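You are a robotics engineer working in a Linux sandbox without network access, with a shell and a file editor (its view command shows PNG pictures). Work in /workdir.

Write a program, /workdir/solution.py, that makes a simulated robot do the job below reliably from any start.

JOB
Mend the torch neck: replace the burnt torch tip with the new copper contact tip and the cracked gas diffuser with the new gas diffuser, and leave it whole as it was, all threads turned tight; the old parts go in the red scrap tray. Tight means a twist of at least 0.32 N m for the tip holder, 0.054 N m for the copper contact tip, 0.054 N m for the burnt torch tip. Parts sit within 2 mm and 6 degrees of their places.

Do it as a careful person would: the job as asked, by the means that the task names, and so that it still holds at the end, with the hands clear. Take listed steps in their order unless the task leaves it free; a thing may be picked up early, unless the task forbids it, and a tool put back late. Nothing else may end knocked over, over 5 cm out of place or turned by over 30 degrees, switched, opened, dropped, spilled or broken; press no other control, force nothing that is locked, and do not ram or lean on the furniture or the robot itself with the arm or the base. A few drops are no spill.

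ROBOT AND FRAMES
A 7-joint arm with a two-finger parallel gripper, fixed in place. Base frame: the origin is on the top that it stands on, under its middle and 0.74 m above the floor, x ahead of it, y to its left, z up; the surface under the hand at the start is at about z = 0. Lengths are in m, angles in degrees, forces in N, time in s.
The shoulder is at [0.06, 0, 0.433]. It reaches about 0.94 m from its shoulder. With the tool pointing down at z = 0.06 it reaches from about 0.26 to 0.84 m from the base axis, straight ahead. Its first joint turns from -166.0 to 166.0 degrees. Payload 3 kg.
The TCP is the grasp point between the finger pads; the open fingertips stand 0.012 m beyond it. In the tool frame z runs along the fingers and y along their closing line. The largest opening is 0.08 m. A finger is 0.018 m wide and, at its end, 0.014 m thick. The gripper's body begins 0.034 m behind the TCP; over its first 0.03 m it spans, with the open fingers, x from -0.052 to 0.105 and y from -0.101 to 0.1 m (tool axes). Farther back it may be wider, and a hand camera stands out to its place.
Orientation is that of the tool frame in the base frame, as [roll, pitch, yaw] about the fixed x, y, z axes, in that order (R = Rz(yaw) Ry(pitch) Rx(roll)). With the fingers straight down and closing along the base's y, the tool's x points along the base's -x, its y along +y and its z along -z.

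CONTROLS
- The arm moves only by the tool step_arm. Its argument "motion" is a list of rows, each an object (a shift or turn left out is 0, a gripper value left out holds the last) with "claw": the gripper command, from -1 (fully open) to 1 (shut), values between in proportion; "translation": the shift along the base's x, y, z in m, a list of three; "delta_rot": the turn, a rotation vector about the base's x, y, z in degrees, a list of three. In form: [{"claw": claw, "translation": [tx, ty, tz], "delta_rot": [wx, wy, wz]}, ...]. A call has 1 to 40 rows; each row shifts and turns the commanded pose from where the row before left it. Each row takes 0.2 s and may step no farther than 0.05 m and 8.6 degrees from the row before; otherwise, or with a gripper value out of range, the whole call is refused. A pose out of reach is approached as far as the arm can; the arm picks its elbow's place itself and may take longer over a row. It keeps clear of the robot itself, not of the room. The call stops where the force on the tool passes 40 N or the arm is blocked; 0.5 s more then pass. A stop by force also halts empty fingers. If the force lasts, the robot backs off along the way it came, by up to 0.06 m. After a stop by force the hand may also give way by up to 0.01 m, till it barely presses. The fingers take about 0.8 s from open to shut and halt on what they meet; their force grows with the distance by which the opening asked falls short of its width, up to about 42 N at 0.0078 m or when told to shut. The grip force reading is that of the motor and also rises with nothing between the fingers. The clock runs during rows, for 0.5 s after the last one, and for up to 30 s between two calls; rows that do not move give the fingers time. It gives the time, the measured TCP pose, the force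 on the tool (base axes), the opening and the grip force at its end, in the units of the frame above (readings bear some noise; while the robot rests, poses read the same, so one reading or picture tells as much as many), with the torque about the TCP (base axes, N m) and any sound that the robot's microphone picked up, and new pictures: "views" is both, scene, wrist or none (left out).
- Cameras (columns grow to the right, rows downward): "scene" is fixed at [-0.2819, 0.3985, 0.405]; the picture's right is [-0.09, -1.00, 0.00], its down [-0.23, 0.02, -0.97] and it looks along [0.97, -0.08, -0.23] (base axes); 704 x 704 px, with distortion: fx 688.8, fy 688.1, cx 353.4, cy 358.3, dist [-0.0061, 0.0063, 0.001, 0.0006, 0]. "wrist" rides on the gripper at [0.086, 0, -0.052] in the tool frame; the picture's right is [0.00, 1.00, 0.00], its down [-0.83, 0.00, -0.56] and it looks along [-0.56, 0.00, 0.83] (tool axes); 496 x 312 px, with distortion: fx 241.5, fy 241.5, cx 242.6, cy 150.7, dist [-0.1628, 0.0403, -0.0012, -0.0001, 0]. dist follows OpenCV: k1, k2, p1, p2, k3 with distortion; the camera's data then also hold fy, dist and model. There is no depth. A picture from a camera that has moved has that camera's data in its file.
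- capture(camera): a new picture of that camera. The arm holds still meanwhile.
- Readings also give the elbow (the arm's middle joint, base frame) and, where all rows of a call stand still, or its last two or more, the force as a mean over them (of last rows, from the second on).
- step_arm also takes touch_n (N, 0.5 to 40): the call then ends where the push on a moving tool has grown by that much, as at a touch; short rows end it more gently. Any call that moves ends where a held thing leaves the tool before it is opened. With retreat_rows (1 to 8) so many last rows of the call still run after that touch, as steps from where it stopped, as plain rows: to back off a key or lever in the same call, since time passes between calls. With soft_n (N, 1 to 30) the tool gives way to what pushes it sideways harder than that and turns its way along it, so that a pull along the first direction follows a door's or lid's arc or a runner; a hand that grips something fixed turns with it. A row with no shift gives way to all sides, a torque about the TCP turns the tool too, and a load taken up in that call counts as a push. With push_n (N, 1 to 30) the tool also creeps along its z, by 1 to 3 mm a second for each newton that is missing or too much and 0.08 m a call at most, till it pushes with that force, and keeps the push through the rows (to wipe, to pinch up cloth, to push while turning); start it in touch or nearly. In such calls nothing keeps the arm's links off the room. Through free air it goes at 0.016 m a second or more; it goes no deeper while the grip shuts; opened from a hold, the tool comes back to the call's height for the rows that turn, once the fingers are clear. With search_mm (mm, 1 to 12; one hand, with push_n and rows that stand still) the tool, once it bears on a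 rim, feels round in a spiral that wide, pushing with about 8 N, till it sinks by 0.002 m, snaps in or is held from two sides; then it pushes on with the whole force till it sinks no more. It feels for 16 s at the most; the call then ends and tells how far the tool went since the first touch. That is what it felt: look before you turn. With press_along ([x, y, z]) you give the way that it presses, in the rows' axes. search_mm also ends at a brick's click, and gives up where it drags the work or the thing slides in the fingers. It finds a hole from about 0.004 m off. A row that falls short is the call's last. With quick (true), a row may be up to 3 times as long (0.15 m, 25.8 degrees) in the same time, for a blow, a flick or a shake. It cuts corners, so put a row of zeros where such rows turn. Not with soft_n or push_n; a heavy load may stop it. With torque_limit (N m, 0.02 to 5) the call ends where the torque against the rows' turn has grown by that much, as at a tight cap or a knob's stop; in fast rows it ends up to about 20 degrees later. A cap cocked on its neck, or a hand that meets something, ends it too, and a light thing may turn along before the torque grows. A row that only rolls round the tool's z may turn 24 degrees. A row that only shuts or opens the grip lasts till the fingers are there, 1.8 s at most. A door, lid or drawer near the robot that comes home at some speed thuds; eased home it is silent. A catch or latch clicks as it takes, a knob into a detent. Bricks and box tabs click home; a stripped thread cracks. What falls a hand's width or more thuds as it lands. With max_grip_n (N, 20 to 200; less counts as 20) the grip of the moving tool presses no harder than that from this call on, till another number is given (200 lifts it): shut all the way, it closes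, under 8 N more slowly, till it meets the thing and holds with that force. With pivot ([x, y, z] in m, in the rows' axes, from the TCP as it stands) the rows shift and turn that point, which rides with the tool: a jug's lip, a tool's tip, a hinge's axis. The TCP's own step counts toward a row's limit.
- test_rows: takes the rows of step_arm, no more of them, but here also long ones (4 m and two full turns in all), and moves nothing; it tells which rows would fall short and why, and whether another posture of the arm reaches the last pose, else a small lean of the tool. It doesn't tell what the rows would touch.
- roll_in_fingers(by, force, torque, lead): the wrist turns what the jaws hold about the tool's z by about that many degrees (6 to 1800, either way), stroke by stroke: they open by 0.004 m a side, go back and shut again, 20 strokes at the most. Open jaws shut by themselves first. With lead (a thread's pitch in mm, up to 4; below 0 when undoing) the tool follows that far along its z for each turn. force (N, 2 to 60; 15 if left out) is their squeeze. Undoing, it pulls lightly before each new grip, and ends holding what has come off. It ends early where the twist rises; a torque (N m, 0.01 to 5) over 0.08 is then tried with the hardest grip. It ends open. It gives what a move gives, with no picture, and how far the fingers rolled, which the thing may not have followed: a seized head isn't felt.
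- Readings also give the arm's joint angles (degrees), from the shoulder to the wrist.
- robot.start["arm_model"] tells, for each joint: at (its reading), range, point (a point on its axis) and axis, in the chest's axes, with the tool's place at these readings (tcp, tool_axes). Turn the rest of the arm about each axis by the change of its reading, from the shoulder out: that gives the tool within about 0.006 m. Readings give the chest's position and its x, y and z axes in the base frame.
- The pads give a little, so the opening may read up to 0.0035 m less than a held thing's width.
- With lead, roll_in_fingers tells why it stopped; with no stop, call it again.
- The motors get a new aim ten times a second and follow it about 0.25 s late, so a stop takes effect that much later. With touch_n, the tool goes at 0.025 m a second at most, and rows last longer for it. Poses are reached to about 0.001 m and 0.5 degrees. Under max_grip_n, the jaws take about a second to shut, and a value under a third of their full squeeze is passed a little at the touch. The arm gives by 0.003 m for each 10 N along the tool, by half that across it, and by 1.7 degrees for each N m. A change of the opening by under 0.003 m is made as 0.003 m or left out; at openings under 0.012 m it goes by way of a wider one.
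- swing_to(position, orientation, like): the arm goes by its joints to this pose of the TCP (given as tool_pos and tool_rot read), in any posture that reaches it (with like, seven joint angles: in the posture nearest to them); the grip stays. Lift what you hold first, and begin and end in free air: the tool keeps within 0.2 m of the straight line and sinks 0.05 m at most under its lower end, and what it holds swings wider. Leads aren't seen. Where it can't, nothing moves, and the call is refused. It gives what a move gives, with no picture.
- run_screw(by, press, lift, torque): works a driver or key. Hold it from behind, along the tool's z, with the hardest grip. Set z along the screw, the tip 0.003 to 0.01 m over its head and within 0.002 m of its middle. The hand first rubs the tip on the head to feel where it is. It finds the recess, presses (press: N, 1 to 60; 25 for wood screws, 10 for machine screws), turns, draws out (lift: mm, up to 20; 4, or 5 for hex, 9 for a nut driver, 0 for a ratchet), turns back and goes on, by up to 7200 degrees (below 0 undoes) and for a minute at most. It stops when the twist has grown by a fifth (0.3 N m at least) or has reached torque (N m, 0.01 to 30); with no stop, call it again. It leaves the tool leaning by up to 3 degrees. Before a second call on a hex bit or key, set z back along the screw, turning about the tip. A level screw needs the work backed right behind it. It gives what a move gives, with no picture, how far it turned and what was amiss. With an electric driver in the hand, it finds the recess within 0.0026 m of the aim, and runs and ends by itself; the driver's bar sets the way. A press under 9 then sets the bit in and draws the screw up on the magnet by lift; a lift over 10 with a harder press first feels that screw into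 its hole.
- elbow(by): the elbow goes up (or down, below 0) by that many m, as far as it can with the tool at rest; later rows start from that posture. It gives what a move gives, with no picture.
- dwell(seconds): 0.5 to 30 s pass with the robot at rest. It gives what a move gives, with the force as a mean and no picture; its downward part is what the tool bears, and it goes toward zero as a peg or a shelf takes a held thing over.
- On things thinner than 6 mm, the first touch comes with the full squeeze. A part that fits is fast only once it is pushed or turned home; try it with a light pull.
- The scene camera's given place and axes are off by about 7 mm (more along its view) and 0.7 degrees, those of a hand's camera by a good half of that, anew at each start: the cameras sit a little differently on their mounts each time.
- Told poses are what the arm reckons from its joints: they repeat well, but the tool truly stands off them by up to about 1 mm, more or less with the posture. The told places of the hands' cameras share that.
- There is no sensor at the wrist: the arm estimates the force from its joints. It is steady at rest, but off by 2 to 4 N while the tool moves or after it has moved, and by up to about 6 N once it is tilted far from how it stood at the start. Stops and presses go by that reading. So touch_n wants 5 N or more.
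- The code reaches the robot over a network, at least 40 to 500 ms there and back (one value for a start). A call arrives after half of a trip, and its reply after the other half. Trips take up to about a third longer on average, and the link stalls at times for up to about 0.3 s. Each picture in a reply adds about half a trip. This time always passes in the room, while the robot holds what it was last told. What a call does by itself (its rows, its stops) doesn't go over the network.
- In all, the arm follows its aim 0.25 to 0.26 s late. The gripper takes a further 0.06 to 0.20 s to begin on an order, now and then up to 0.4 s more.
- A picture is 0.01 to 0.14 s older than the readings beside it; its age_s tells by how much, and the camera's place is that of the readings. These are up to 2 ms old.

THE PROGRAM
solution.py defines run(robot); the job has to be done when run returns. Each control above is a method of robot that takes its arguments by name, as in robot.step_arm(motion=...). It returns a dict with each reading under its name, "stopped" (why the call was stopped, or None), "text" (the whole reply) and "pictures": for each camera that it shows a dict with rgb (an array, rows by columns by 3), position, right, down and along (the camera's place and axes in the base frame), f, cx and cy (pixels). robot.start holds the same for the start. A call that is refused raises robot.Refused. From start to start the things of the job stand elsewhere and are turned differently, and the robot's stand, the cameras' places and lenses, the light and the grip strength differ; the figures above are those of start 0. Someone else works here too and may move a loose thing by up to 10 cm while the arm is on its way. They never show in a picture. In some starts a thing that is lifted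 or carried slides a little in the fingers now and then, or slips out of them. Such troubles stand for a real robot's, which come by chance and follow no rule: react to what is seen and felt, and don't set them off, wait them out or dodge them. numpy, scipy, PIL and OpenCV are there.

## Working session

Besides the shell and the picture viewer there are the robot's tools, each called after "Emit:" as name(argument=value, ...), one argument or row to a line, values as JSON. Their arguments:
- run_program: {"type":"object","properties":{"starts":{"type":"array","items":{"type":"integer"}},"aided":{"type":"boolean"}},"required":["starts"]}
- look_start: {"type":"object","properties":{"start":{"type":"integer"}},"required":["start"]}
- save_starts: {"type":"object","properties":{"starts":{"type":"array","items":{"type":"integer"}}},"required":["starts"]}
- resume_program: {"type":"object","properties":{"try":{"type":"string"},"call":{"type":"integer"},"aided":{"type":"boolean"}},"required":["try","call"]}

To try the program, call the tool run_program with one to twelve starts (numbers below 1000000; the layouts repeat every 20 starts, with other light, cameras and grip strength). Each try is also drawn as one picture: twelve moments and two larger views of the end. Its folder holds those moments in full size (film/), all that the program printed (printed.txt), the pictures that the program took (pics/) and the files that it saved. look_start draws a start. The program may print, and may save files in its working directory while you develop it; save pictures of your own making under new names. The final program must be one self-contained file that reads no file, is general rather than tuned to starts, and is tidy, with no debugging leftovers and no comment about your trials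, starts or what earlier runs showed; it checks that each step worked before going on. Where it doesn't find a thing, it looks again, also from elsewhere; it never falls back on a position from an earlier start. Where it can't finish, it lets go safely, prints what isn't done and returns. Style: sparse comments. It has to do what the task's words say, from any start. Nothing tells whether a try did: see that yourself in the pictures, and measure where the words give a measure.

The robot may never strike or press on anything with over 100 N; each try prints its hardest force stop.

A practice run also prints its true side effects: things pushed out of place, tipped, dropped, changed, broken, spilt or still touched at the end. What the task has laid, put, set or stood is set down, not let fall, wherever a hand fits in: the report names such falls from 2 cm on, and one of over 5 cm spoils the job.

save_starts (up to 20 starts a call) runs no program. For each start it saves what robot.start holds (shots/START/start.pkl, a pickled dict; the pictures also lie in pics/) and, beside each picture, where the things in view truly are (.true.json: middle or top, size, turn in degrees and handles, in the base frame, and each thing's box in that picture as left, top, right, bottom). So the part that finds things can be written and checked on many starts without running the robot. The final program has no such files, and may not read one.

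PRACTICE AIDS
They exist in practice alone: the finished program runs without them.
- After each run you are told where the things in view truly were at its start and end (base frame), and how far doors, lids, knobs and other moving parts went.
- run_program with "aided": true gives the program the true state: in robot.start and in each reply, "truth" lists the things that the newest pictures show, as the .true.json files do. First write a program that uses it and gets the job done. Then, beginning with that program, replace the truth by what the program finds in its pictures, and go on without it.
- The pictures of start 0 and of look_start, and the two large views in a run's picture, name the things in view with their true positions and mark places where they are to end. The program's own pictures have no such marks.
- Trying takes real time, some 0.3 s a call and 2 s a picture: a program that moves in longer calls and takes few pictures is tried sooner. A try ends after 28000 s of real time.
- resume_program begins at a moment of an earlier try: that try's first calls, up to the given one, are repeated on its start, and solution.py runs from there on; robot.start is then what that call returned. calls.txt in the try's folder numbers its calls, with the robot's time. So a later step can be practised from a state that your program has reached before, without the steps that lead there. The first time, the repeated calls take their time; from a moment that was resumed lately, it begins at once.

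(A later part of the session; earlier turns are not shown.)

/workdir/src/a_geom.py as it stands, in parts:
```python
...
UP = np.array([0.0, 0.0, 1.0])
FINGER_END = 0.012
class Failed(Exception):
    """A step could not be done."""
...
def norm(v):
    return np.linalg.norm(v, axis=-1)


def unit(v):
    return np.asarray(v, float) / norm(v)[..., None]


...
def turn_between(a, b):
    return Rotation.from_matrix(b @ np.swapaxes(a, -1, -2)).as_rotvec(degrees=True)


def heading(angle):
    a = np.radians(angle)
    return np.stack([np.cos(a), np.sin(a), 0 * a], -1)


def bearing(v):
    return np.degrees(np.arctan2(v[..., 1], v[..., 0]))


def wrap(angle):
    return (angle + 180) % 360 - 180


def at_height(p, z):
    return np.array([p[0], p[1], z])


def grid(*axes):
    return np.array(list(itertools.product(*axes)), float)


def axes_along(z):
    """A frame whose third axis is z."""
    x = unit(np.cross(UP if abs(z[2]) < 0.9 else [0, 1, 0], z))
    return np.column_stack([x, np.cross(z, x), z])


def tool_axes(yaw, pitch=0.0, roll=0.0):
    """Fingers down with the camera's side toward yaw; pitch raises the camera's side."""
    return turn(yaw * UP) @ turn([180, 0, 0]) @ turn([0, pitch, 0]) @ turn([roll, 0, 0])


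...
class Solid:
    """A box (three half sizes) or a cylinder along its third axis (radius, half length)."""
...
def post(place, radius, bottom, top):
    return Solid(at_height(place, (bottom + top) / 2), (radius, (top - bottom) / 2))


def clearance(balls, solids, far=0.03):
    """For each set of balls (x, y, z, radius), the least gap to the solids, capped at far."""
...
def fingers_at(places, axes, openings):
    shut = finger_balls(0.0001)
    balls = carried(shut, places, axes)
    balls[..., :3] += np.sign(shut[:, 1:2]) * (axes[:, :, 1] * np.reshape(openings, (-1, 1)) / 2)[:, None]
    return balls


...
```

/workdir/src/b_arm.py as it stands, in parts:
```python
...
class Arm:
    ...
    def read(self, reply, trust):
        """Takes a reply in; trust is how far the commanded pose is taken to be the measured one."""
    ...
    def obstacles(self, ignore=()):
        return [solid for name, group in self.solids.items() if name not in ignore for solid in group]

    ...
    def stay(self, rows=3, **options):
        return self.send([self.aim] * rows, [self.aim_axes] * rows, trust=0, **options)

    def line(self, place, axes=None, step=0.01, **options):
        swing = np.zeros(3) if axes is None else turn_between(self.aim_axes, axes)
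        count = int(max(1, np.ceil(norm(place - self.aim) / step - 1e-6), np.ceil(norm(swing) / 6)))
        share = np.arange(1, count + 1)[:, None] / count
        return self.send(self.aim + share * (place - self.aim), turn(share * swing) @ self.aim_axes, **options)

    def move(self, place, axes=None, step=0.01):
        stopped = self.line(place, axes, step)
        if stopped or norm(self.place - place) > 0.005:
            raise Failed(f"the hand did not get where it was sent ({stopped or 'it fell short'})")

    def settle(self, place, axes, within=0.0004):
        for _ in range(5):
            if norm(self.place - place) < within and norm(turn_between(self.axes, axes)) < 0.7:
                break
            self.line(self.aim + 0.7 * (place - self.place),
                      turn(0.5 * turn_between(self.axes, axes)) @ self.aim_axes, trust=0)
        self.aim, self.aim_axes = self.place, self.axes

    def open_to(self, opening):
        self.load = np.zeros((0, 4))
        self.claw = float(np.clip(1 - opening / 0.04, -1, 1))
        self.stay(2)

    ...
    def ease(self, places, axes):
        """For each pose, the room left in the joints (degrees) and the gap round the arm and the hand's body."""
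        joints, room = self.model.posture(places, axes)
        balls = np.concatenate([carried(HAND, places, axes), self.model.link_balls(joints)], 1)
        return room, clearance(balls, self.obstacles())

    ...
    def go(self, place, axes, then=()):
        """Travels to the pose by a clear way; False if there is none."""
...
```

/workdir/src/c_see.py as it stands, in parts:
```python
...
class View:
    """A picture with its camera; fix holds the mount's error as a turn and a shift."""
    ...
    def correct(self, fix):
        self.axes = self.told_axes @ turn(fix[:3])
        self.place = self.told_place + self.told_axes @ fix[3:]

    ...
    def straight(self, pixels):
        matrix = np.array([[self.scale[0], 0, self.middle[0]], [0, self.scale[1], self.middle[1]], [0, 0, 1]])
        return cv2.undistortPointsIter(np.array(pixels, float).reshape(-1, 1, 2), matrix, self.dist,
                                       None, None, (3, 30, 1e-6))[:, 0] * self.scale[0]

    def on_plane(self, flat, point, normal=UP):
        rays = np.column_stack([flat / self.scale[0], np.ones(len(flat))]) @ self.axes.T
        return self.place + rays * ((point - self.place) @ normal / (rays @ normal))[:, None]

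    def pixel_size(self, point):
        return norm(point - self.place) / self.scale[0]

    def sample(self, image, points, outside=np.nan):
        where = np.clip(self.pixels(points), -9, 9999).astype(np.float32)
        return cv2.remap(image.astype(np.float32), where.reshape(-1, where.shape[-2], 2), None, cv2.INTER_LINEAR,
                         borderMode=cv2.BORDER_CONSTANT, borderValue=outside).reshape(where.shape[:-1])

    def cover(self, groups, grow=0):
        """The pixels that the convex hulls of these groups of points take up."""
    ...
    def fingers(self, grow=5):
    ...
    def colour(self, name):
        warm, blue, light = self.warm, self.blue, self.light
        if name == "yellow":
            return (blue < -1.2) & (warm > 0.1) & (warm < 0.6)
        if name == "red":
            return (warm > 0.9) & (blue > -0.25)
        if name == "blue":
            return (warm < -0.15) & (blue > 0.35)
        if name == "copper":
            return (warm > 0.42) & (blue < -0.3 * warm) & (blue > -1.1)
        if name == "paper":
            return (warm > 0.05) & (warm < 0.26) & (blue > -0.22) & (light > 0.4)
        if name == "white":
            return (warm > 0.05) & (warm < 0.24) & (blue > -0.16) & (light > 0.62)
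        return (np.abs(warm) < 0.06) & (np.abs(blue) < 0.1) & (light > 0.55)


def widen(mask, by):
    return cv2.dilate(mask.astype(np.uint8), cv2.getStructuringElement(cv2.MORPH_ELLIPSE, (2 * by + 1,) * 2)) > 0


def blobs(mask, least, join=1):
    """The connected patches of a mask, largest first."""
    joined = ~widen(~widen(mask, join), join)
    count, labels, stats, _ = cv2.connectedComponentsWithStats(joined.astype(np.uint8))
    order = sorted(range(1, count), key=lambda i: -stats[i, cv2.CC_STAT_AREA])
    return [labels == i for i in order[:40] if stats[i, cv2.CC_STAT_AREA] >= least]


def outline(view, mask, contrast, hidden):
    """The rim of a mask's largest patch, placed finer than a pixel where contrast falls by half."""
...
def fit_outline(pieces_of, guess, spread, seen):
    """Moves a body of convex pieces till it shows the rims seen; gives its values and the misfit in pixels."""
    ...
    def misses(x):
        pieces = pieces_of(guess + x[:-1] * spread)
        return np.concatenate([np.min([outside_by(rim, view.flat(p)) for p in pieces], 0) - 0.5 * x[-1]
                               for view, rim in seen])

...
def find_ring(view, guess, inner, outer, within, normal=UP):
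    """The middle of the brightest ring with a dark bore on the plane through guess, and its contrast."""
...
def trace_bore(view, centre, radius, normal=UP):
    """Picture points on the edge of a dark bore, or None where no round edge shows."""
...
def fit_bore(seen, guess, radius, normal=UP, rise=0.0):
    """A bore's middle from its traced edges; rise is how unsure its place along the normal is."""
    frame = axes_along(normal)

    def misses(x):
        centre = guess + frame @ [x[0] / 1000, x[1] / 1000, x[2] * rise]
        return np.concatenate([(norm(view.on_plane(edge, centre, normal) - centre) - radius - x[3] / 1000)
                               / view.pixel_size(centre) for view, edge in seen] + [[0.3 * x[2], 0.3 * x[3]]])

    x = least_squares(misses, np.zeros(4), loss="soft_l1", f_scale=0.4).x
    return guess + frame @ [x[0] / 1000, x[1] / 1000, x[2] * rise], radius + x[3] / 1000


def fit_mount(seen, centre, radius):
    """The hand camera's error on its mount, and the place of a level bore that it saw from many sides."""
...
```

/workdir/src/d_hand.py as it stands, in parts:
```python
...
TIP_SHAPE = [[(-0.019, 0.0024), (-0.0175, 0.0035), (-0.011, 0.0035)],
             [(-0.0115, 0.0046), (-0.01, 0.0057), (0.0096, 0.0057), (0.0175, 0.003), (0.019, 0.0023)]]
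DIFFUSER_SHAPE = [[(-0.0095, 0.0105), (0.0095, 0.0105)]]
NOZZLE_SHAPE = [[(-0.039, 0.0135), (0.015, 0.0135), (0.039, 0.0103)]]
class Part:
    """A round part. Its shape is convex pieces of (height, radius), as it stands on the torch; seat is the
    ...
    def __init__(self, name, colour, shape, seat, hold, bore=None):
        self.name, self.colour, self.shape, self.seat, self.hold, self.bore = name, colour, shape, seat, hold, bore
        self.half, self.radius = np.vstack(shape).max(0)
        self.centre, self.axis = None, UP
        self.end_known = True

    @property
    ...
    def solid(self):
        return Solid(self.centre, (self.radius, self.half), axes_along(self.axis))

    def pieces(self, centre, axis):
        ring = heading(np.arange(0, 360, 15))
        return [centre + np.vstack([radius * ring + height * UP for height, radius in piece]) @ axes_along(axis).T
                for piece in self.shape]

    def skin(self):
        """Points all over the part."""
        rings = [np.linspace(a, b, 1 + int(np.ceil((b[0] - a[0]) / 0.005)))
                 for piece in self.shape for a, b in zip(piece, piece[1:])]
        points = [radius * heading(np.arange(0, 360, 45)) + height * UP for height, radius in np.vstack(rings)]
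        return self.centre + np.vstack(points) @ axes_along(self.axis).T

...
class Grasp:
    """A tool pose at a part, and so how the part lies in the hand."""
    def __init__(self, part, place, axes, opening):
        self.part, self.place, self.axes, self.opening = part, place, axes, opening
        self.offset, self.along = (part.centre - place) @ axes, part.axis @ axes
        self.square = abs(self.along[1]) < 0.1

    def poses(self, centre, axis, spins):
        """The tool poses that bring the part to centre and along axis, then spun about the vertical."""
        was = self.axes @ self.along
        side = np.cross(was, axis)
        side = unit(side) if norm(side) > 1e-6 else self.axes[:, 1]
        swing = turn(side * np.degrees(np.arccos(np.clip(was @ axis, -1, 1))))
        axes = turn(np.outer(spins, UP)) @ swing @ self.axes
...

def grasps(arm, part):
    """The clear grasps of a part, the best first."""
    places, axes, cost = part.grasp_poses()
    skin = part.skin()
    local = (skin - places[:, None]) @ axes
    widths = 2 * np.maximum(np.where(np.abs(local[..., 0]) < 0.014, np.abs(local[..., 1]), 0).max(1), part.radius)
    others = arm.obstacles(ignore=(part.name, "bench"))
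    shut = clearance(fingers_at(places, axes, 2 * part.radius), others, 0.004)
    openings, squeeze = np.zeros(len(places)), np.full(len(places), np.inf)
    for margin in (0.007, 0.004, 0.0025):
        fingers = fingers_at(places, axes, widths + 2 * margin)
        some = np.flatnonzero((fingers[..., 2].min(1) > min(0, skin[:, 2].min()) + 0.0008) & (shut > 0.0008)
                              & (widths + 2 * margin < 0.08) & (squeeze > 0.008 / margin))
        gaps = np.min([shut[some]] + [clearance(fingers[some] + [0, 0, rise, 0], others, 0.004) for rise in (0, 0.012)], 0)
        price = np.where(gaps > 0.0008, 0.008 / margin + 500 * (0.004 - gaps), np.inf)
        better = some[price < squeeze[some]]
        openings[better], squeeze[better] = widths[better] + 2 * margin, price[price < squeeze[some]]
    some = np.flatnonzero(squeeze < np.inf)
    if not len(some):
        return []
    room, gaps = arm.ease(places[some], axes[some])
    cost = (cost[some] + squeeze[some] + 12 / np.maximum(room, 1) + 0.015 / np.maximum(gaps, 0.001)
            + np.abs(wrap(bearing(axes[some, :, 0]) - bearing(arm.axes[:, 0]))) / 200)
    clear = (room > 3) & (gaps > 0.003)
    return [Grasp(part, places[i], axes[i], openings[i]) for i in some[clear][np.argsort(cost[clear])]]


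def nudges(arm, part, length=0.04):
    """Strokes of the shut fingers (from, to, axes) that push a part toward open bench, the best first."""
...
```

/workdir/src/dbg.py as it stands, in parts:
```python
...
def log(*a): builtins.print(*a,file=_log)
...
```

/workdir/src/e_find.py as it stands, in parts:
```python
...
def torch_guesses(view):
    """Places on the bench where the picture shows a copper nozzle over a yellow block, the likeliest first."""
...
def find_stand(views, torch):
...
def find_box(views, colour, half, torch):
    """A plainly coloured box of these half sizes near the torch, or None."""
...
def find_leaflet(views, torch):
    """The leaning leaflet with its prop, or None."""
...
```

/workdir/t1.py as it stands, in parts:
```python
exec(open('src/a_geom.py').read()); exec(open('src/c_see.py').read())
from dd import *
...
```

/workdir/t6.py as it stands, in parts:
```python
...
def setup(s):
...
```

```bash
cd /workdir && python - <<'E'
s=open('src/c_see.py').read()
s=s.replace('''    x = least_squares(misses, np.zeros(4), loss="soft_l1", f_scale=0.4).x
    return guess + frame @ [x[0] / 1000, x[1] / 1000, x[2] * rise], radius + x[3] / 1000
''','''    x = least_squares(misses, np.zeros(4), loss="soft_l1", f_scale=0.4).x
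    return guess + frame @ [x[0] / 1000, x[1] / 1000, x[2] * rise], np.abs(misses(x)[:-2]).mean()
''')
s=s.replace('''"""A bore's middle from its traced edges; rise is how unsure its place along the normal is."""''','''"""A bore's middle and the misfit of its traced edges; rise is how unsure its place along the normal is."""''')
a=s.index('        if name == "copper":'); b=s.index('def widen')
s=s[:a]+'''        if name == "copper":
            return ((warm > 0.38) | (self.copper > 0.3)) & (blue < -0.3 * warm) & (blue > -1.1)
        if name == "paper":
            return (warm > 0.05) & (warm < 0.26) & (blue > -0.22) & (light > 0.4)
        if name == "white":
            return (self.contrast("white") > 0.065) & (warm < 0.28) & (blue > -0.25) & (light > 0.25)
        if name == "dark":
            return (self.contrast("dark") > 0.42) & (warm < 0.6) & (blue < 0.3)
        return (np.abs(warm) < 0.06) & (np.abs(blue) < 0.1) & (light > 0.45)

    def contrast(self, name):
        if name == "copper":
            return self.copper / (self.light + 0.5)
        if name == "white":
            return cv2.GaussianBlur(self.warm, (0, 0), 1.0)
        around = cv2.morphologyEx(self.red, cv2.MORPH_CLOSE, cv2.getStructuringElement(cv2.MORPH_ELLIPSE, (75, 75)))
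        return 1 - self.red / around


'''+s[b:]
open('src/c_see.py','w').write(s)
E
cat > src/f_eyes.py <<'E'


# ---------------------------------------------------------------- looking

CAMERA, SIGHT = np.array([0.086, 0, -0.052]), np.array([-0.56, 0, 0.83])
NOZZLE_TOP, NOZZLE_BORE = 0.14, (0.0076, 0.0103)


class Eyes:
    def __init__(self, robot, arm):
        self.robot, self.arm = robot, arm
        self.fix = np.zeros(6)
        self.overviews = []
        self.torch = None

    def look(self):
        picture = self.robot.capture(camera="wrist")["pictures"]["wrist"]
        return View(picture, self.fix, (self.arm.place, self.arm.axes, self.arm.width))

    def look_down(self, place, beyond, pitch):
        way = bearing(place - self.arm.model.points[0])
        for less in (0, 0.04, 0.08):
            if self.arm.go(at_height(place + (beyond - less) * heading(way), 0.36), tool_axes(way, pitch)):
                return [self.look()]
        return []

    def look_at(self, target, nearest, earlier=(), ignore=()):
        """Takes a picture of target from an open side unlike the earlier ones; None if there is none."""
        arm = self.arm
        yaw, pitch, distance = grid(range(0, 360, 20), (15, 0, 30, -15), nearest + np.array([0, 0.03, 0.07, 0.13, 0.2])).T
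        axes = np.array([tool_axes(*angles) for angles in zip(yaw, pitch)])
        sights = axes @ SIGHT
        places = target - distance[:, None] * sights - axes @ CAMERA
        room, gaps = arm.ease(places, axes)
        gaps = np.minimum(gaps, clearance(fingers_at(places, axes, arm.width), arm.obstacles()))
        rays = target - np.linspace(0.03, distance, 30, axis=1)[..., None] * sights[:, None]
        open_view = clearance(np.dstack([rays, 0 * rays[..., 0]]), arm.obstacles(("bench", *ignore)), 0.025)
        cost = (20 * distance + np.abs(pitch - 10) / 60 + 150 * (0.025 - open_view) + 5 / np.maximum(room, 1)
                + np.abs(wrap(yaw - bearing(arm.axes[:, 0]))) / 150)
        for view in earlier:
            cost += 3 * np.maximum(0, 1 - norm(sights - unit(target - view.place)) / 0.5)
        some = np.flatnonzero((room > 5) & (gaps > 0.012) & (open_view > 0.003))
        for i in some[np.argsort(cost[some])][:12]:
            if arm.go(places[i], axes[i]):
                return self.look()
        return None

    def survey(self):
        """Finds the torch and what stands round it, and the error of the hand camera's mount."""
        arm = self.arm
        arm.solids["unseen"] = [Solid((0, 0, 0), (3, 3, 0.28))]
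        if arm.place[2] < 0.36:
            arm.move(at_height(arm.place, 0.36), step=0.03)
        sweep = list(0.56 * heading(np.array([20, 60, -20, -60, 100, -100])))
        for guess in torch_guesses(View(self.robot.start["pictures"]["scene"])) + sweep:
            found = [place for view in self.look_down(guess, 0.06, 30) for place in torch_guesses(view)]
            views = self.look_down(found[0], -0.04, 12) if found else []
            top, score = find_ring(views[0], at_height(found[0], NOZZLE_TOP), *NOZZLE_BORE, 0.04) if views else (0, 0)
            if score > 0.2:
                break
        else:
            raise Failed("the torch was not found")
        self.torch = at_height(top, 0)
        self.overviews = views + self.look_down(top, 0.06, 30) + self.look_down(top, 0.16, 40)
        self.map_fixed_things([])
        del arm.solids["unseen"]
        arm.solids["neck"] = [post(top, 0.02, 0, NOZZLE_TOP + 0.003)]
        self.map_fixed_things(self.calibrate())

    def map_fixed_things(self, close_views):
        found = {"leaflet": find_leaflet(self.overviews, self.torch),
                 "tray": find_box(self.overviews, "red", (0.075, 0.055, 0.015), self.torch),
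                 "rack": find_box(self.overviews, "blue", (0.053, 0.015, 0.008), self.torch)}
        self.arm.solids.update({name: [solid] for name, solid in found.items() if solid})
        self.arm.solids["stand"] = find_stand(self.overviews + close_views, self.torch)

    def calibrate(self):
        top = at_height(self.torch, NOZZLE_TOP)
        seen = []
        for yaw, pitch, *offset in ((0, 0, 0, 0.05, -0.11), (0, 0, 0, 0, -0.03), (270, 0, 0, 0, -0.03),
                                    (270, 0, 0, -0.05, -0.11), (225, -20, 0, 0, -0.04), (180, 0, 0, 0, -0.03),
                                    (180, 0, -0.04, 0.06, -0.1), (135, 25, 0.03, 0, -0.04), (90, 0, 0, -0.06, -0.1),
                                    (90, 0, 0, 0, -0.03)):
            axes = tool_axes(bearing(top) + yaw, pitch)
            if self.arm.go(top + axes @ offset, axes):
                view = self.look()
                edge = trace_bore(view, find_ring(view, top, *NOZZLE_BORE, 0.02)[0], NOZZLE_BORE[0])
                if edge is not None:
                    seen.append((view, edge))
        self.fix, top, misfit = fit_mount(seen, top, NOZZLE_BORE[0]) if len(seen) > 4 else (self.fix, top, np.inf)
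        if misfit > 0.8:
            raise Failed("the torch's place could not be measured")
        self.torch = at_height(top, 0)
        views = [view for view, _ in seen]
        for view in views + self.overviews:
            view.correct(self.fix)
        return views

    def shown(self, part, view):
        """The pixels of the part's colour, and those where other things may hide or mimic it."""
        apart = {"copper": ("stand", "tray", "rack"), "white": ("tray",), "dark": ("tray",)}[part.colour]
        solids = self.arm.obstacles((part.name, "bench", *apart))
        hidden = view.fingers() | view.cover([solid.corners for solid in solids], 2)
        hidden |= view.colour("yellow") | view.colour("blue")
        if part.colour == "copper":
            hidden |= widen(view.colour("red"), 2)
        return view.colour(part.colour) & ~hidden, hidden

    def spot(self, part, views):
        """Places where the pictures show something of the part's colour and size, the likeliest first."""
        found = []
        for view in views:
            mask, hidden = self.shown(part, view)
            ground = view.colour("bench") | view.colour("red") | view.cover([self.arm.solids["stand"][0].corners])
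            for blob in blobs(mask, 12):
                rows, columns = np.nonzero(blob)
                place = view.on_plane(view.straight([columns.mean(), rows.mean()]), 0.5 * (part.half + part.radius) * UP)[0]
                size = len(rows) * view.pixel_size(place) ** 2 / (4 * part.half * part.radius)
                around = widen(blob, 7) & ~widen(blob, 3) & ~hidden
                if 0.15 < size < 2.2 and 0.2 < norm(place) < 0.95 and ground[around].sum() > 0.55 * around.sum():
                    found.append((place, min(size, 0.7)))
        votes = [sum(weight for other, weight in found if norm(other - place) < 0.03) + own for place, own in found]
        places = []
        for i in np.argsort(votes)[::-1]:
            if all(norm(found[i][0] - other) > 0.03 for other in places):
                places.append(found[i][0])
        return places

    def rims(self, part, views, centre):
        seen = []
        for view in views:
            mask, hidden = self.shown(part, view)
            reach = np.hypot(part.half, part.radius) + 0.008
            near = view.cover([post(centre, reach, max(0, centre[2] - reach), centre[2] + reach).corners])
            seen.append((view, outline(view, mask & near, view.contrast(part.colour), hidden | ~near)))
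        return [(view, rim) for view, rim in seen if rim is not None]

    def bores(self, part, views, top, within):
        """The middle of an upright part's bore near top, or None."""
        seen = []
        for view in views:
            centre, score = find_ring(view, top, *part.bore, within)
            edge = trace_bore(view, centre, part.bore[0]) if score > 0.2 else None
            if edge is not None:
                seen.append((view, edge))
                guess = centre
        if len(seen) < min(2, len(views)):
            return None
        centre, misfit = fit_bore(seen, guess, part.bore[0], rise=0.004 if len(seen) > 1 else 0)
        return centre if misfit < 0.7 else None

    def fit(self, part, views, guess):
        """Sets the part's pose from close pictures, if they agree on one."""
        top = self.bores(part, views, at_height(guess, 2 * part.half), 0.012 + part.half / 2) if part.bore else None
        if top is not None:
            part.centre, part.axis = top - part.half * UP, UP
            return True
        seen = self.rims(part, views, guess)
        if len(seen) < 2:
            return False
        spread = seen[0][0].on_plane(seen[0][1], guess)
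        longest = np.linalg.svd(spread - spread.mean(0), full_matrices=False)[2][0]
        starts = [(guess, longest), (guess, np.cross(UP, longest)), (at_height(guess, part.half), UP)]
        centre, axis, misfit = min((part.fit(seen, *start) for start in starts), key=lambda fit: fit[2])
        if not part.symmetric:
            evidence = sum(np.log(part.fit([one], centre, -axis, True)[2] / part.fit([one], centre, axis, True)[2])
                           for one in seen)
            centre, axis, misfit = part.fit(seen, centre, axis if evidence > 0 else -axis)
            part.end_known = abs(evidence) > 0.6
        if misfit > (0.85 if part.colour == "copper" else 1.25):
            return False
        if abs(axis[2]) < 0.07 or abs(axis[2]) > 0.97:
            axis = unit(axis * ([1, 1, 0] if abs(axis[2]) < 0.07 else UP))
        part.centre, part.axis = centre, axis
        return True

    def measure(self, part, guess):
        """Goes round the part for close pictures; False if it is not there."""
        tried, views = [], []
        while len(tried) - len(views) < 3 and len(tried) < 7:
            self.arm.solids[part.name] = [post(guess, part.half + 0.005, 0, 2 * part.half if part.bore else 0.02)]
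            view = self.look_at(guess, 0.105 + part.half, tried, (part.name,))
            if view is None:
                break
            tried.append(view)
            place = min(self.spot(part, [view]), key=lambda place: norm(place - guess), default=None)
            if place is None:
                continue
            if norm((place - guess)[:2]) > 0.012 + part.half / 2:
                views = []
            views.append(view)
            guess = place if len(views) == 1 else (guess + place) / 2
            if len(views) >= 3 and self.fit(part, views[-3:], guess):
                self.arm.solids[part.name] = [part.solid()]
                return True
        del self.arm.solids[part.name]
        return False

    def locate(self, part):
        """Measures a loose part where it was last seen, or else searches the bench for it."""
        if self.arm.width < 0.06:
            self.arm.open_to(0.07)
        if part.centre is not None and self.measure(part, part.centre):
            return
        last = self.torch if part.centre is None else at_height(part.centre, 0)
        way = bearing(self.torch)
        ring = [self.torch + reach * heading(way + angle) for reach in (0.18, 0.32) for angle in range(0, 360, 60)]
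        for target in [last, self.torch] + sorted(ring, key=lambda place: norm(place - last)):
            view = self.look_at(target, 0.3, ignore=("neck", "stand")) if 0.25 < norm(target) < 0.92 else None
            for guess in self.spot(part, [view] if view else [])[:2]:
                if self.measure(part, guess):
                    return
        raise Failed(f"the {part.name} was not found")

    def still_there(self, part):
        """Looks from where the hand is; how far the part lies from where it was measured, or None."""
        view = self.look()
        if part.upright and part.bore:
            top = self.bores(part, [view], part.centre + part.half * UP, 0.01)
            return None if top is None else at_height(top - part.centre, 0)
        seen = self.rims(part, [view], part.centre)
        if not seen:
            return None
        centre, axis, misfit = part.fit(seen, part.centre, part.axis, True)
        return at_height(centre - part.centre, 0) if misfit < 1.25 and norm(axis - part.axis) < 0.1 else None

    def free_spots(self, part):
        """Places on bare bench with room for the hand, the handiest first."""
        places = self.torch + grid(*[np.arange(-0.3, 0.31, 0.02)] * 2, [0])
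        places = places[(norm(places) > 0.36) & (norm(places) < 0.74)]
        disc = np.vstack([reach * heading(np.arange(0, 360, 45)) for reach in (0.02, 0.05)])
        bare = np.max([view.sample(view.colour("bench") & ~view.fingers(), places[:, None] + disc, 0)
                       for view in self.overviews], 0).mean(1) > 0.95
        balls = np.stack([np.column_stack([places + height * UP, 0 * places[:, 0]]) for height in (0.02, 0.1)], 1)
        gaps = clearance(balls, self.arm.obstacles(("bench", part.name)), 0.13)
        outward = (places - self.torch) @ unit(self.torch)
        cost = 3 * (0.13 - gaps) + 0.5 * norm(places - self.torch) + 0.3 * np.abs(norm(places) - 0.52)
        cost += np.maximum(0, 0.13 - np.abs(outward)) if part.half > 0.03 else 0
        some = np.flatnonzero(bare & (gaps > 0.04))
        return places[some[np.argsort(cost[some])]]
E
python - <<'E'
s=open('/workdir/src/d_hand.py').read()
s=s.replace('''        self.end_known = True
''','''        self.symmetric = shape is DIFFUSER_SHAPE
        self.end_known = True
''')
s=s.replace('''    def skin(self):''','''    def fit(self, seen, centre, axis, firm=False):
        """The centre and axis near these that match the rims seen, and the misfit; firm keeps height and slope."""
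        across = axes_along(axis)[:, :2]
        spread = (0.005, 0.005, 0.0003, 0.1, 0.02) if firm else (0.01, 0.01, 0.01, 0.5, 0.3)
        x, misfit = fit_outline(lambda x: self.pieces(x[:3], unit(axis + across @ x[3:])), [*centre, 0, 0], spread, seen)
        return x[:3], unit(axis + across @ x[3:]), misfit

    def skin(self):''')
open('/workdir/src/d_hand.py','w').write(s)
E
cat > t8.py <<'E'
__name__='x'; exec(open('t6.py').read()); exec(open('src/f_eyes.py').read())
import sys
for s in sorted(D):
    a,p,N,A=setup(s); out,T,st=D[s]; e=Eyes(None,a); e.torch=N; e.overviews=[V(s,n) for n in ('s0','s1','s2')]
    a.solids['neck']=[post(N,.0135,.04,.14)]; o=str(s); t0=time.time()
    tip=Part('copper contact tip','copper',TIP_SHAPE,.119,.007); dif=Part('new gas diffuser','white',DIFFUSER_SHAPE,.0965,.002,(.007,.0105))
    for part,k in ((tip,'t'),(dif,'d')):
        tt=[t for t in (TR(s,n,part.name) for n in ('s0','s1','s2')) if t]
        sp=e.spot(part,e.overviews); o+=' | %s spots %s'%(k,[int(norm((x-tt[0]['centre'])[:2])*1000) if tt else (x*1000).round() for x in sp])
        names=[k+str(i) for i in (1,2,3) if k+str(i) in out]
        if len(names)<2: continue
        vs=[V(s,n) for n in names]; c=np.array(TR(s,names[0],part.name)['centre']); g=[e.spot(part,[v]) for v in vs]
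        o+=' close %s'%[[int(norm((x-c)[:2])*1000) for x in gg] for gg in g]
        g=[x for gg in g for x in gg[:1]]
        ok=e.fit(part,vs,np.median(g,0)) if g else False
        o+=' '+(str((part.centre-c)*1000)+(' %.0f %.2f %d'%(wrap(bearing(part.axis)-T[part.name]['yaw']),part.axis[2],part.end_known) if k=='t' else '') if ok else 'FAIL')
        if ok: a.solids[part.name]=[part.solid()]
    f=e.free_spots(Part('n','copper',NOZZLE_SHAPE,.101,.019)); print(o,'park',len(f),((f[0]-N)@A)[:2],'%.0fs'%(time.time()-t0))
E
python t8.py
```

```text
0 | t spots [4] close [[2], [2, 145], [4]] [-0.33  0.24  0.2 ] -180 0.00 1 | d spots [0] close [[2], [0], [1]] [-0.54  1.15 -0.59] park 237 [ 0.08 -0.17] 2s
1 | t spots [2] close [[2], [2], [2]] [ 1.61  2.12 -0.72] -0 -0.08 0 | d spots [1] close [[1], [0], [1]] [ 1.03  1.53 -0.91] park 243 [-0.1 -0.2] 2s
2 | t spots [4] close [[2], [2], [3]] [ 0.32 -0.5  -0.73] -180 0.00 1 | d spots [1] close [[246, 2], [1], [0]] [ 0.03 -0.59 -1.28] park 225 [-0.1  -0.21] 2s
3 | t spots [2] close [[3], [0], [1]] [0.37 0.47 1.59] 179 0.00 1 | d spots [1] close [[0, 399, 252, 222], [0], [1]] [ 0.29  0.29 -1.27] park 222 [-0.1 -0.2] 2s
4 | t spots [0] close [[3], [2]] [0.63 0.5  0.28] 180 -0.00 1 | d spots [0] close [[251, 2], [0], [264, 1]] FAIL park 211 [-0.08 -0.2 ] 1s
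5 | t spots [1] close [[1], [2], [5]] [-0.18 -0.66  0.13] -180 -0.00 1 | d spots [1, 495, 403] close [[325, 2, 218], [1], [0]] [-0.6  -0.37 -0.69] park 252 [-0.06 -0.18] 2s
6 | t spots [3] close [[2], [1], [2]] [ 0.04 -0.43 -0.45] 180 0.00 1 | d spots [1, 337] close [[1], [1], [1]] [ 0.17 -0.2  -0.66] park 224 [ 0.08 -0.17] 2s
7 | t spots [4] close [[2], [3], [4]] [-1.19  0.86  0.4 ] 180 0.00 1 | d spots [2] close [[1], [0], [0]] [-0.67  0.25 -1.61] park 267 [-0.08 -0.2 ] 2s
8 | t spots [9] close [[2], [3], [2]] [-0.12  0.48 -0.62] 180 -0.00 1 | d spots [1] close [[2, 400], [159, 0], [1, 223]] [-1.1   0.69 -1.49] park 176 [ 0.11 -0.17] 2s
9 | t spots [5] close [[3], [1], [1]] [1.5  0.39 0.16] -180 0.00 1 | d spots [2, 1332] close [[2, 282], [2], [1]] [ 0.5  -1.04 -0.96] park 218 [-0.1  -0.21] 2s
10 | t spots [11] close [[3], [2], [1]] [ 0.59 -0.4  -0.5 ] -180 0.00 1 | d spots [1] close [[1], [1], [2]] [ 0.48 -1.   -0.52] park 217 [-0.14 -0.2 ] 2s
11 | t spots [7] close [[1], [2], [3]] [-0.99 -0.22 -0.09] 180 -0.00 1 | d spots [1] close [[3], [2], [0]] [-1.06 -0.97 -0.86] park 255 [ 0.14 -0.18] 2s
12 | t spots [3] close [[3], [2], [2]] [ 0.27  0.19 -0.24] 180 0.00 1 | d spots [1] close [[0, 220], [1], [1]] [ 0.37 -0.17 -0.92] park 232 [-0.1 -0.2] 2s
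13 | t spots [2] close [[24], [2], []] FAIL | d spots [308, 1] close [[1], [2], [0]] [ 0.09 -1.03 -1.2 ] park 213 [-0.08 -0.18] 2s
14 | t spots [3] close [[5], [2], [1]] [ 0.93 -0.08 -0.09] 180 0.00 1 | d spots [2, 1296] close [[0], [1], [200, 1]] [ 1.16  0.15 -1.31] park 275 [-0.12 -0.2 ] 2s
15 | t spots [2] close [[1], [1], [1]] [-0.94  0.42 -1.07] -2 -0.46 0 | d spots [1, 153] close [[1, 420, 106], [0], [1, 107]] [-1.14  1.26 -1.47] park 264 [ 0.06 -0.17] 2s
16 | t spots [6] close [[3], [2], [3]] [-0.65 -1.   -0.22] 180 0.00 1 | d spots [2, 424] close [[435, 2], [1], [154, 0]] [-7.65 20.88  5.06] park 225 [ 0.08 -0.18] 2s
17 | t spots [1] close [[5], [3], [2]] [-0.25  0.45 -0.42] -179 0.00 1 | d spots [2, 283] park 213 [-0.08 -0.18] 2s
18 | t spots [2] close [[2], [2], [1]] [-0.12 -1.32  1.5 ] 1 -0.08 0 | d spots [0] close [[2], [272, 1], [0, 247]] [-0.4  -0.35 -1.  ] park 253 [ 0.2  -0.22] 2s
19 | t spots [2] close [[4], [2], [2]] [ 0.02 -0.49 -0.16] 180 0.00 1 | d spots [0] close [[1], [1], [1]] [ 0.45 -1.46 -1.63] park 300 [-0.12 -0.2 ] 2s
```

```bash
cd /workdir && python - <<'E'
s=open('src/f_eyes.py').read()
s=s.replace('''        self.arm.solids.update({name: [solid] for name, solid in found.items() if solid})
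''','''        self.arm.solids.update({name: [solid] for name, solid in found.items() if solid})
        if found["tray"] is None:
            raise Failed("the scrap tray was not found")
        self.tray = found["tray"]
        self.arm.solids["tray"] = [Solid(self.tray.centre + self.tray.axes @ shift, half, self.tray.axes) for shift, half in (
            ((0, 0, -0.013), (0.075, 0.055, 0.002)), ((0.073, 0, 0), (0.004, 0.056, 0.015)),
            ((-0.073, 0, 0), (0.004, 0.056, 0.015)), ((0, 0.053, 0), (0.076, 0.004, 0.015)),
            ((0, -0.053, 0), (0.076, 0.004, 0.015)))]
''')
s=s.replace("        self.torch = None\n","        self.torch = self.tray = None\n")
s=s.replace('''        if misfit > (0.85 if part.colour == "copper" else 1.25):''','''        lowest = np.vstack(part.pieces(centre, axis))[:, 2].min()
        if misfit > (0.85 if part.colour == "copper" else 1.25) or not -0.004 < lowest < 0.045:''')
open('src/f_eyes.py','w').write(s)
E
cat > src/g_job.py <<'E'


# ---------------------------------------------------------------- the job

HOLDER_TOP, TRAY_FLOOR, PITCH = 0.108, 0.004, 1.25
SPINS = np.arange(0, 360, 10)
TRIES = 5


class Job:
    def __init__(self, robot):
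        self.robot, self.arm = robot, Arm(robot)
        self.eyes = Eyes(robot, self.arm)
        self.nozzle = Part("nozzle", "copper", NOZZLE_SHAPE, 0.101, 0.019, NOZZLE_BORE)
        self.old_tip = Part("burnt tip", "dark", TIP_SHAPE, 0.119, 0.007)
        self.new_tip = Part("new tip", "copper", TIP_SHAPE, 0.119, 0.007)
        self.old_diffuser = Part("cracked diffuser", "dark", DIFFUSER_SHAPE, 0.0965, 0.002)
        self.new_diffuser = Part("new diffuser", "white", DIFFUSER_SHAPE, 0.0965, 0.002, (0.007, 0.0105))

    def on_torch(self, height):
        return at_height(self.eyes.torch, height)

    def note(self, part, centre, axis=UP):
        part.centre, part.axis = centre, axis
        self.arm.solids[part.name] = [part.solid()]

    def prepare(self):
        self.eyes.survey()
        self.arm.solids["neck"] = [post(self.eyes.torch, 0.011, 0.04, 0.078), post(self.eyes.torch, 0.0098, 0.078, 0.087),
                                   post(self.eyes.torch, 0.007, 0.087, HOLDER_TOP)]
        for part in (self.nozzle, self.old_tip, self.old_diffuser):
            self.note(part, self.on_torch(part.seat))
        for part in (self.new_tip, self.new_diffuser):
            for guess in self.eyes.spot(part, self.eyes.overviews)[:1]:
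                self.note(part, guess)

    # Taking and putting

    def hover(self, options):
        """Brings the fingers over the first grasp that there is a way to."""
        for grasp in itertools.islice(options, 12):
            if abs(self.arm.width - grasp.opening) > 0.002:
                self.arm.open_to(grasp.opening)
            if self.arm.go(grasp.place + grasp.rise, grasp.axes, then=[grasp.place]):
                return grasp
        return None

    def descend(self, place, axes, slow=0.006, beyond=0.0):
        """Comes straight down to place, the last of it by feel; gives the height left."""
        arm = self.arm
        arm.settle(at_height(place, arm.place[2]), axes, 0.0008)
        if arm.place[2] > place[2] + slow + 0.002 and not arm.line(place + slow * UP, axes, 0.005, touch_n=10):
            arm.settle(place + slow * UP, axes)
        if not arm.reply["stopped"]:
            arm.line(place - beyond * UP, axes, 0.001, touch_n=6)
        return arm.place[2] - place[2]

    def close_on(self, grasp):
        arm, part = self.arm, grasp.part
        if self.descend(grasp.place, grasp.axes) < 0.002:
            width = arm.shut(200)
            if -0.004 < width - 2 * part.radius < (0.002 if grasp.square else 0.07):
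                del arm.solids[part.name]
                arm.load = grasp.balls()
                return True
        self.let_go(grasp)
        return False

    def let_go(self, grasp):
        self.arm.open_to(grasp.opening)
        self.arm.move(self.arm.place + grasp.rise)

    def choose(self, places, axes, costs=0.0):
        """Of these poses, those that the arm takes with ease, the best first."""
        room, gaps = self.arm.ease(places, axes)
        costs = (costs + 30 / np.maximum(room, 1) + 0.03 / np.maximum(gaps, 0.001)
                 + norm(turn_between(self.arm.axes, axes)) / 150)
        return [(places[i], axes[i]) for i in np.argsort(costs) if room[i] > 5 and gaps[i] > 0.005]

    def carry(self, poses, above):
        for place, axes in poses[:15]:
            if self.arm.go(place + above * UP, axes, then=[place]):
                return place, axes
        raise Failed("there was no way to carry the part where it belongs")

    def put_down(self, grasp, poses):
        place, axes = self.carry(poses, 0.035)
        self.descend(place, axes, slow=0.01, beyond=0.008)
        self.note(grasp.part, self.arm.place + axes @ grasp.offset, axes @ grasp.along)
        self.let_go(grasp)

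    def set_aside(self, grasp):
        """Sets the held part on free bench the way it stood or lay."""
        part, poses = grasp.part, []
        for spot in self.eyes.free_spots(part)[:40:4]:
            axis = part.axis if part.upright else unit(part.axis * [1, 1, 0])
            places, axes = grasp.poses(at_height(spot, part.half if part.upright else part.radius), axis, SPINS)
            poses += self.choose(places, axes, np.abs(wrap(bearing(axes[:, :, 0]) - bearing(-spot))) / 30)[:3]
        self.put_down(grasp, poses)

    def nudge(self, part):
        arm = self.arm
        arm.shut(200)
        for begin, end, axes in nudges(arm, part):
            if arm.go(begin + 0.02 * UP, axes, then=[begin, end]):
                if self.descend(begin, axes) < 0.003:
                    arm.line(end, axes, 0.003, touch_n=10)
                self.note(part, part.centre + at_height(arm.place - begin, 0) * 0.8, part.axis)
                arm.move(arm.place + 0.02 * UP - 0.003 * unit(end - begin))
                return
        raise Failed(f"the {part.name} lies where the hand cannot get at it")

    def take(self, part, suits=lambda grasp: True):
        """Picks a loose part up by a grasp that suits, first moving it to free bench if there is none."""
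        for _ in range(2 * TRIES):
            self.eyes.locate(part)
            options = grasps(self.arm, part)
            good = self.hover(grasp for grasp in options[:300] if suits(grasp))
            grasp = good or self.hover(iter(options))
            if grasp is None:
                self.nudge(part)
                continue
            shift = self.eyes.still_there(part)
            if shift is None or norm(shift) > 0.002:
                continue
            grasp.place = grasp.place + 0.5 * shift
            if self.close_on(grasp):
                self.arm.move(self.arm.place + grasp.rise)
                if good:
                    return grasp
                self.set_aside(grasp)
        raise Failed(f"the {part.name} could not be picked up")

    def take_from_torch(self, part):
        """Shuts the fingers on a part that sits on the torch."""
        options = grasps(self.arm, part, ("neck", self.old_tip.name, self.old_diffuser.name))
        grasp = self.hover(grasp for grasp in options if grasp.along[2] < -0.999)
        if grasp is None or not self.close_on(grasp):
            raise Failed(f"the {part.name} could not be gripped on the torch")
        return grasp

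    def lift_off(self, grasp, clear):
        part = grasp.part
        self.arm.line(self.arm.place + 0.012 * UP, step=0.002)
        self.arm.move(self.on_torch(clear + part.half + 0.01) - grasp.axes @ grasp.offset, step=0.006)

    def scrap(self, grasp):
        tray, part = self.eyes.tray, grasp.part
        poses = []
        spots = [at_height(tray.centre + tray.axes @ spot, TRAY_FLOOR + part.half)
                 for spot in grid((-0.04, 0, 0.04), (-0.015, 0.015), [0])]
        for spot in sorted(spots, key=lambda spot: abs(norm(spot) - 0.55)):
            if clearance(np.array([[*spot, 0.03]]), self.arm.obstacles(("bench", "tray"))) > 0:
                poses += self.choose(*grasp.poses(spot, part.axis, SPINS))[:3]
        self.put_down(grasp, poses)

    def mount(self, grasp, neck_top, rest):
        """Lowers the held part onto the torch till its middle is at rest; gives the height left."""
        arm, part = self.arm, grasp.part
        above = neck_top + part.half + 0.012 - rest
        place, axes = self.carry(self.choose(*grasp.poses(self.on_torch(rest), UP, SPINS)), above)
        left = self.descend(place, axes, slow=above - 0.006, beyond=0.002)
        log("mount left", left)
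        for _ in range(2):
            if left < 0.001 or (part is self.nozzle and left < 0.012):
                break
            arm.stay(3, push_n=8, search_mm=4, press_along=[0, 0, -1])
            left = arm.place[2] - place[2]
            log("after search", left)
        return left

    def mountable(self, grasp):
        part = grasp.part
        return (grasp.square and part.end_known
                and len(self.choose(*grasp.poses(self.on_torch(part.seat + 0.005), UP, SPINS))) > 2)

    def feel_top(self, height):
        arm = self.arm
        arm.shut(200)
        top = self.on_torch(height + FINGER_END)
        axes = np.array([tool_axes(yaw) for yaw in SPINS])
        place, axes = self.carry(self.choose(np.tile(top, (len(axes), 1)), axes), 0.02)
        left = self.descend(place, axes, slow=0.012, beyond=0.006)
        arm.move(place + 0.02 * UP)
        log("felt", height, left)
        return left

    def roll(self, by, **options):
        self.arm.load = np.zeros((0, 4))
        reply = self.robot.roll_in_fingers(by=by, lead=np.sign(by) * PITCH, **options)
        return self.arm.read(reply, 1)["stopped"] or ""

    # The steps

    def remove_nozzle(self):
        grasp = self.take_from_torch(self.nozzle)
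        self.lift_off(grasp, 0.138)
        self.set_aside(grasp)

    def remove_tip(self):
        self.feel_top(0.138)
        grasp = self.take_from_torch(self.old_tip)
        for _ in range(TRIES):
            if "come off" in self.roll(-900, force=20):
                break
        else:
            raise Failed("the burnt tip did not come off")
        grasp = Grasp(self.old_tip, self.arm.place, self.arm.axes, grasp.opening)
        grasp.offset = np.array([0, 0, self.old_tip.hold])
        self.arm.shut(200)
        self.arm.load = grasp.balls()
        self.arm.move(at_height(self.arm.place, HOLDER_TOP + 0.04), step=0.004)
        self.scrap(grasp)

    def remove_diffuser(self):
        grasp = self.take_from_torch(self.old_diffuser)
        self.lift_off(grasp, HOLDER_TOP)
        self.scrap(grasp)

    def fit_diffuser(self):
        part = self.new_diffuser
        grasp = self.take(part, self.mountable)
        self.mount(grasp, HOLDER_TOP, part.seat)
        self.let_go(grasp)
        self.note(part, self.on_torch(part.seat))

    def fit_tip(self):
        part = self.new_tip
        grasp = self.take(part, self.mountable)
        self.mount(grasp, HOLDER_TOP, 0.124)
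        self.let_go(grasp)
        self.note(part, self.on_torch(0.124))
        grasp = self.take_from_torch(part)
        for _ in range(TRIES):
            if "twist" in self.roll(900, force=15, torque=0.1):
                break
        self.let_go(grasp)
        self.note(part, self.on_torch(part.seat))
        self.feel_top(0.138)

    def fit_nozzle(self):
        part = self.nozzle
        grasp = self.take(part, self.mountable)
        self.mount(grasp, 0.138, part.seat)
        for force in (10, 20, 30):
            self.arm.stay(8, push_n=force, press_along=[0, 0, -1])
        self.let_go(grasp)
        self.note(part, self.on_torch(part.seat))
        self.feel_top(NOZZLE_TOP)


def run(robot):
    job = Job(robot)
    for step in (job.prepare, job.remove_nozzle, job.remove_tip, job.remove_diffuser, job.fit_diffuser, job.fit_tip,
                 job.fit_nozzle):
        log("=====", step.__name__)
        step()
    job.arm.move(job.arm.place + 0.08 * UP, step=0.03)
E
python - <<'E'
s=open('/workdir/src/d_hand.py').read()
s=s.replace('''        self.square = abs(self.along[1]) < 0.1
''','''        self.square = abs(self.along[1]) < 0.1
        self.rise = max(0.025, part.skin()[:, 2].max() + 0.026 - place[2]) * UP

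    def balls(self):
        part = self.part
        points = self.offset + (part.skin() - part.centre) @ axes_along(part.axis) @ axes_along(self.along).T
        return np.column_stack([points, np.zeros(len(points))])
''')
s=s.replace('''def grasps(arm, part):
    """The clear grasps of a part, the best first."""''','''def grasps(arm, part, within=()):
    """The clear grasps of a part, the best first; within names the things that it encloses."""''')
s=s.replace('''    others = arm.obstacles(ignore=(part.name, "bench"))
    shut =''','''    others = arm.obstacles(ignore=(part.name, "bench", *within))
    shut =''')
open('/workdir/src/d_hand.py','w').write(s)
E
cat > src/dbg.py <<'E'


import pickle, time, builtins
_log=open('log.txt','w',buffering=1)
def log(*a): builtins.print(*a,file=_log)
_SHORT={'copper contact tip':'TIP','new gas diffuser':'DIF','copper torch nozzle':'NOZ','burnt torch tip':'otip','cracked gas diffuser':'odif'}
_last={}
def tr(r):
    for t in r.get('truth',[]):
        s='%s yaw %s tilt %s'%(t.get('centre'),t.get('yaw'),t.get('tilt'))
        if _last.get(t['name'])!=s and 'centre' in t: _last[t['name']]=s; log('     TRUE',_SHORT.get(t['name'],t['name']),s)
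_read=Arm.read
def read(self,r,trust):
    skip=("joints allow a turn about the tool's z of",'mean force','t','tool_pos','tool_rot','wrist_force','torque','width','grip_force','joint angles','elbow','chest position','chest axes','stops so far')
    extra=[l[:170] for l in r['text'].split('\n') if l.split(':')[0] not in skip]
    import sys
    f=sys._getframe(1); names=[]
    while f and len(names)<6 and f.f_code.co_name!='run': names.append(f.f_code.co_name); f=f.f_back
    log('  .','>'.join(n for n in names[::-1] if n not in('send','line','<genexpr>'))[-34:],'t',r['t'],r['tool_pos'],r['tool_rot'],'F',r['wrist_force'],'w',r['width'],*extra)
    tr(r)
    return _read(self,r,trust)
Arm.read=read
_look=Eyes.look; _n=[0]
def look(self):
    r=self.robot.capture(camera="wrist"); tr(r); _n[0]+=1; log('  look',_n[0],[round(q) for q in self.arm.joints])
    pickle.dump((r['pictures']['wrist'],self.fix,(self.arm.place,self.arm.axes,self.arm.width),r.get('truth'),self.eyes_state()),open('look%03d.pkl'%_n[0],'wb'))
    return View(r["pictures"]["wrist"], self.fix, (self.arm.place, self.arm.axes, self.arm.width))
Eyes.look=look
Eyes.eyes_state=lambda self:(self.torch,{k:[(s.centre,s.half,s.axes) for s in g] for k,g in self.arm.solids.items()})
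def _wrap(cls,name,show):
    old=getattr(cls,name)
    def new(self,*a,**k):
        t0=time.time(); r=old(self,*a,**k)
        with np.printoptions(precision=4,suppress=True): log(' >',name,show(self,a,r),'%.1fs'%(time.time()-t0))
        return r
    setattr(cls,name,new)
_wrap(Eyes,'measure',lambda s,a,r:'%s %s %s %s end %s'%(a[0].name,r,a[0].centre,a[0].axis,a[0].end_known))
_wrap(Eyes,'still_there',lambda s,a,r:str(r))
_wrap(Eyes,'survey',lambda s,a,r:'%s %s'%(s.torch,s.fix))
_wrap(Job,'hover',lambda s,a,r:r and '%s off %s along %s open %.3f'%(r.part.name,r.offset,r.along,r.opening))
E
cat > mk.sh <<'E'
#!/bin/sh
cd /workdir; cat src/a_geom.py src/b_arm.py src/c_see.py src/d_hand.py src/e_find.py src/f_eyes.py src/g_job.py "$@" > solution.py; python -m py_compile solution.py; rm -rf __pycache__
E
chmod +x mk.sh; ./mk.sh src/dbg.py
```

```text
(no output)
```

Emit:
run_program(
  starts=[2],
  aided=true,
)

```text
start 2: the program crashed; ended at 301 s after 113 calls; force stops 0; side effects: none; picture: runs/013_start2/film.png
truly, at the start (base frame, m): new gas diffuser middle [0.43, 0.607, 0.01], turned -55.0 degrees; copper contact tip middle [0.502, 0.455, 0.006], turned 14.0 degrees; copper torch nozzle middle [0.353, 0.495, 0.101], turned 45.0 degrees; burnt torch tip middle [0.353, 0.495, 0.119], turned 45.0 degrees; scrap top [0.212, 0.339, 0.004], turned 45.0 degrees; red scrap tray middle [0.212, 0.339, 0.015], turned 45.0 degrees; torch leaflet middle [0.113, 0.694, 0.133], turned 49.0 degrees
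truly, at the end (base frame, m): neck insulator middle [0.353, 0.495, 0.07], turned 45.0 degrees; new gas diffuser middle [0.448, 0.646, 0.01], turned -6.0 degrees; tip holder middle [0.353, 0.495, 0.093], turned 45.0 degrees; copper contact tip middle [0.502, 0.455, 0.006], turned 14.0 degrees; copper torch nozzle middle [0.433, 0.274, 0.039], turned 80.0 degrees; burnt torch tip middle [0.229, 0.381, 0.023], turned 52.0 degrees; cracked gas diffuser middle [0.202, 0.354, 0.014], turned 44.0 degrees; scrap top [0.21, 0.341, 0.004], turned 45.0 degrees; torch leaflet middle [0.113, 0.694, 0.133], turned 49.0 degrees; red scrap tray middle [0.21, 0.341, 0.015], turned 45.0 degrees
Traceback (most recent call last):
  File "solution.py", line 1354, in run
    step()
    ~~~~^^
  File "solution.py", line 1320, in fit_diffuser
    self.mount(grasp, HOLDER_TOP, part.seat)
    ~~~~~~~~~~^^^^^^^^^^^^^^^^^^^^^^^^^^^^^^
  File "solution.py", line 1258, in mount
    place, axes = self.carry(self.choose(*grasp.poses(self.on_torch(rest), UP, SPINS)), above)
                  ~~~~~~~~~~^^^^^^^^^^^^^^^^^^^^^^^^^^^^^^^^^^^^^^^^^^^^^^^^^^^^^^^^^^^^^^^^^^
  File "solution.py", line 1179, in carry
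    if self.arm.go(place + above * UP, axes, then=[place]):
       ~~~~~~~~~~~^^^^^^^^^^^^^^^^^^^^^^^^^^^^^^^^^^^^^^^^
  File "solution.py", line 367, in go
    stopped = self.send(*way)
  File "solution.py", line 258, in send
    if self.read(self.robot.step_arm(motion=rows, **options), trust)["stopped"]:
       ~~~~~~~~~^^^^^^^^^^^^^^^^^^^^^^^^^^^^^^^^^^^^^^^^^^^^^^^^^^^^
  File "solution.py", line 1376, in read
    return _read(self,r,trust)
  File "solution.py", line 240, in read
    raise Dropped
<run_path>.Dropped
```

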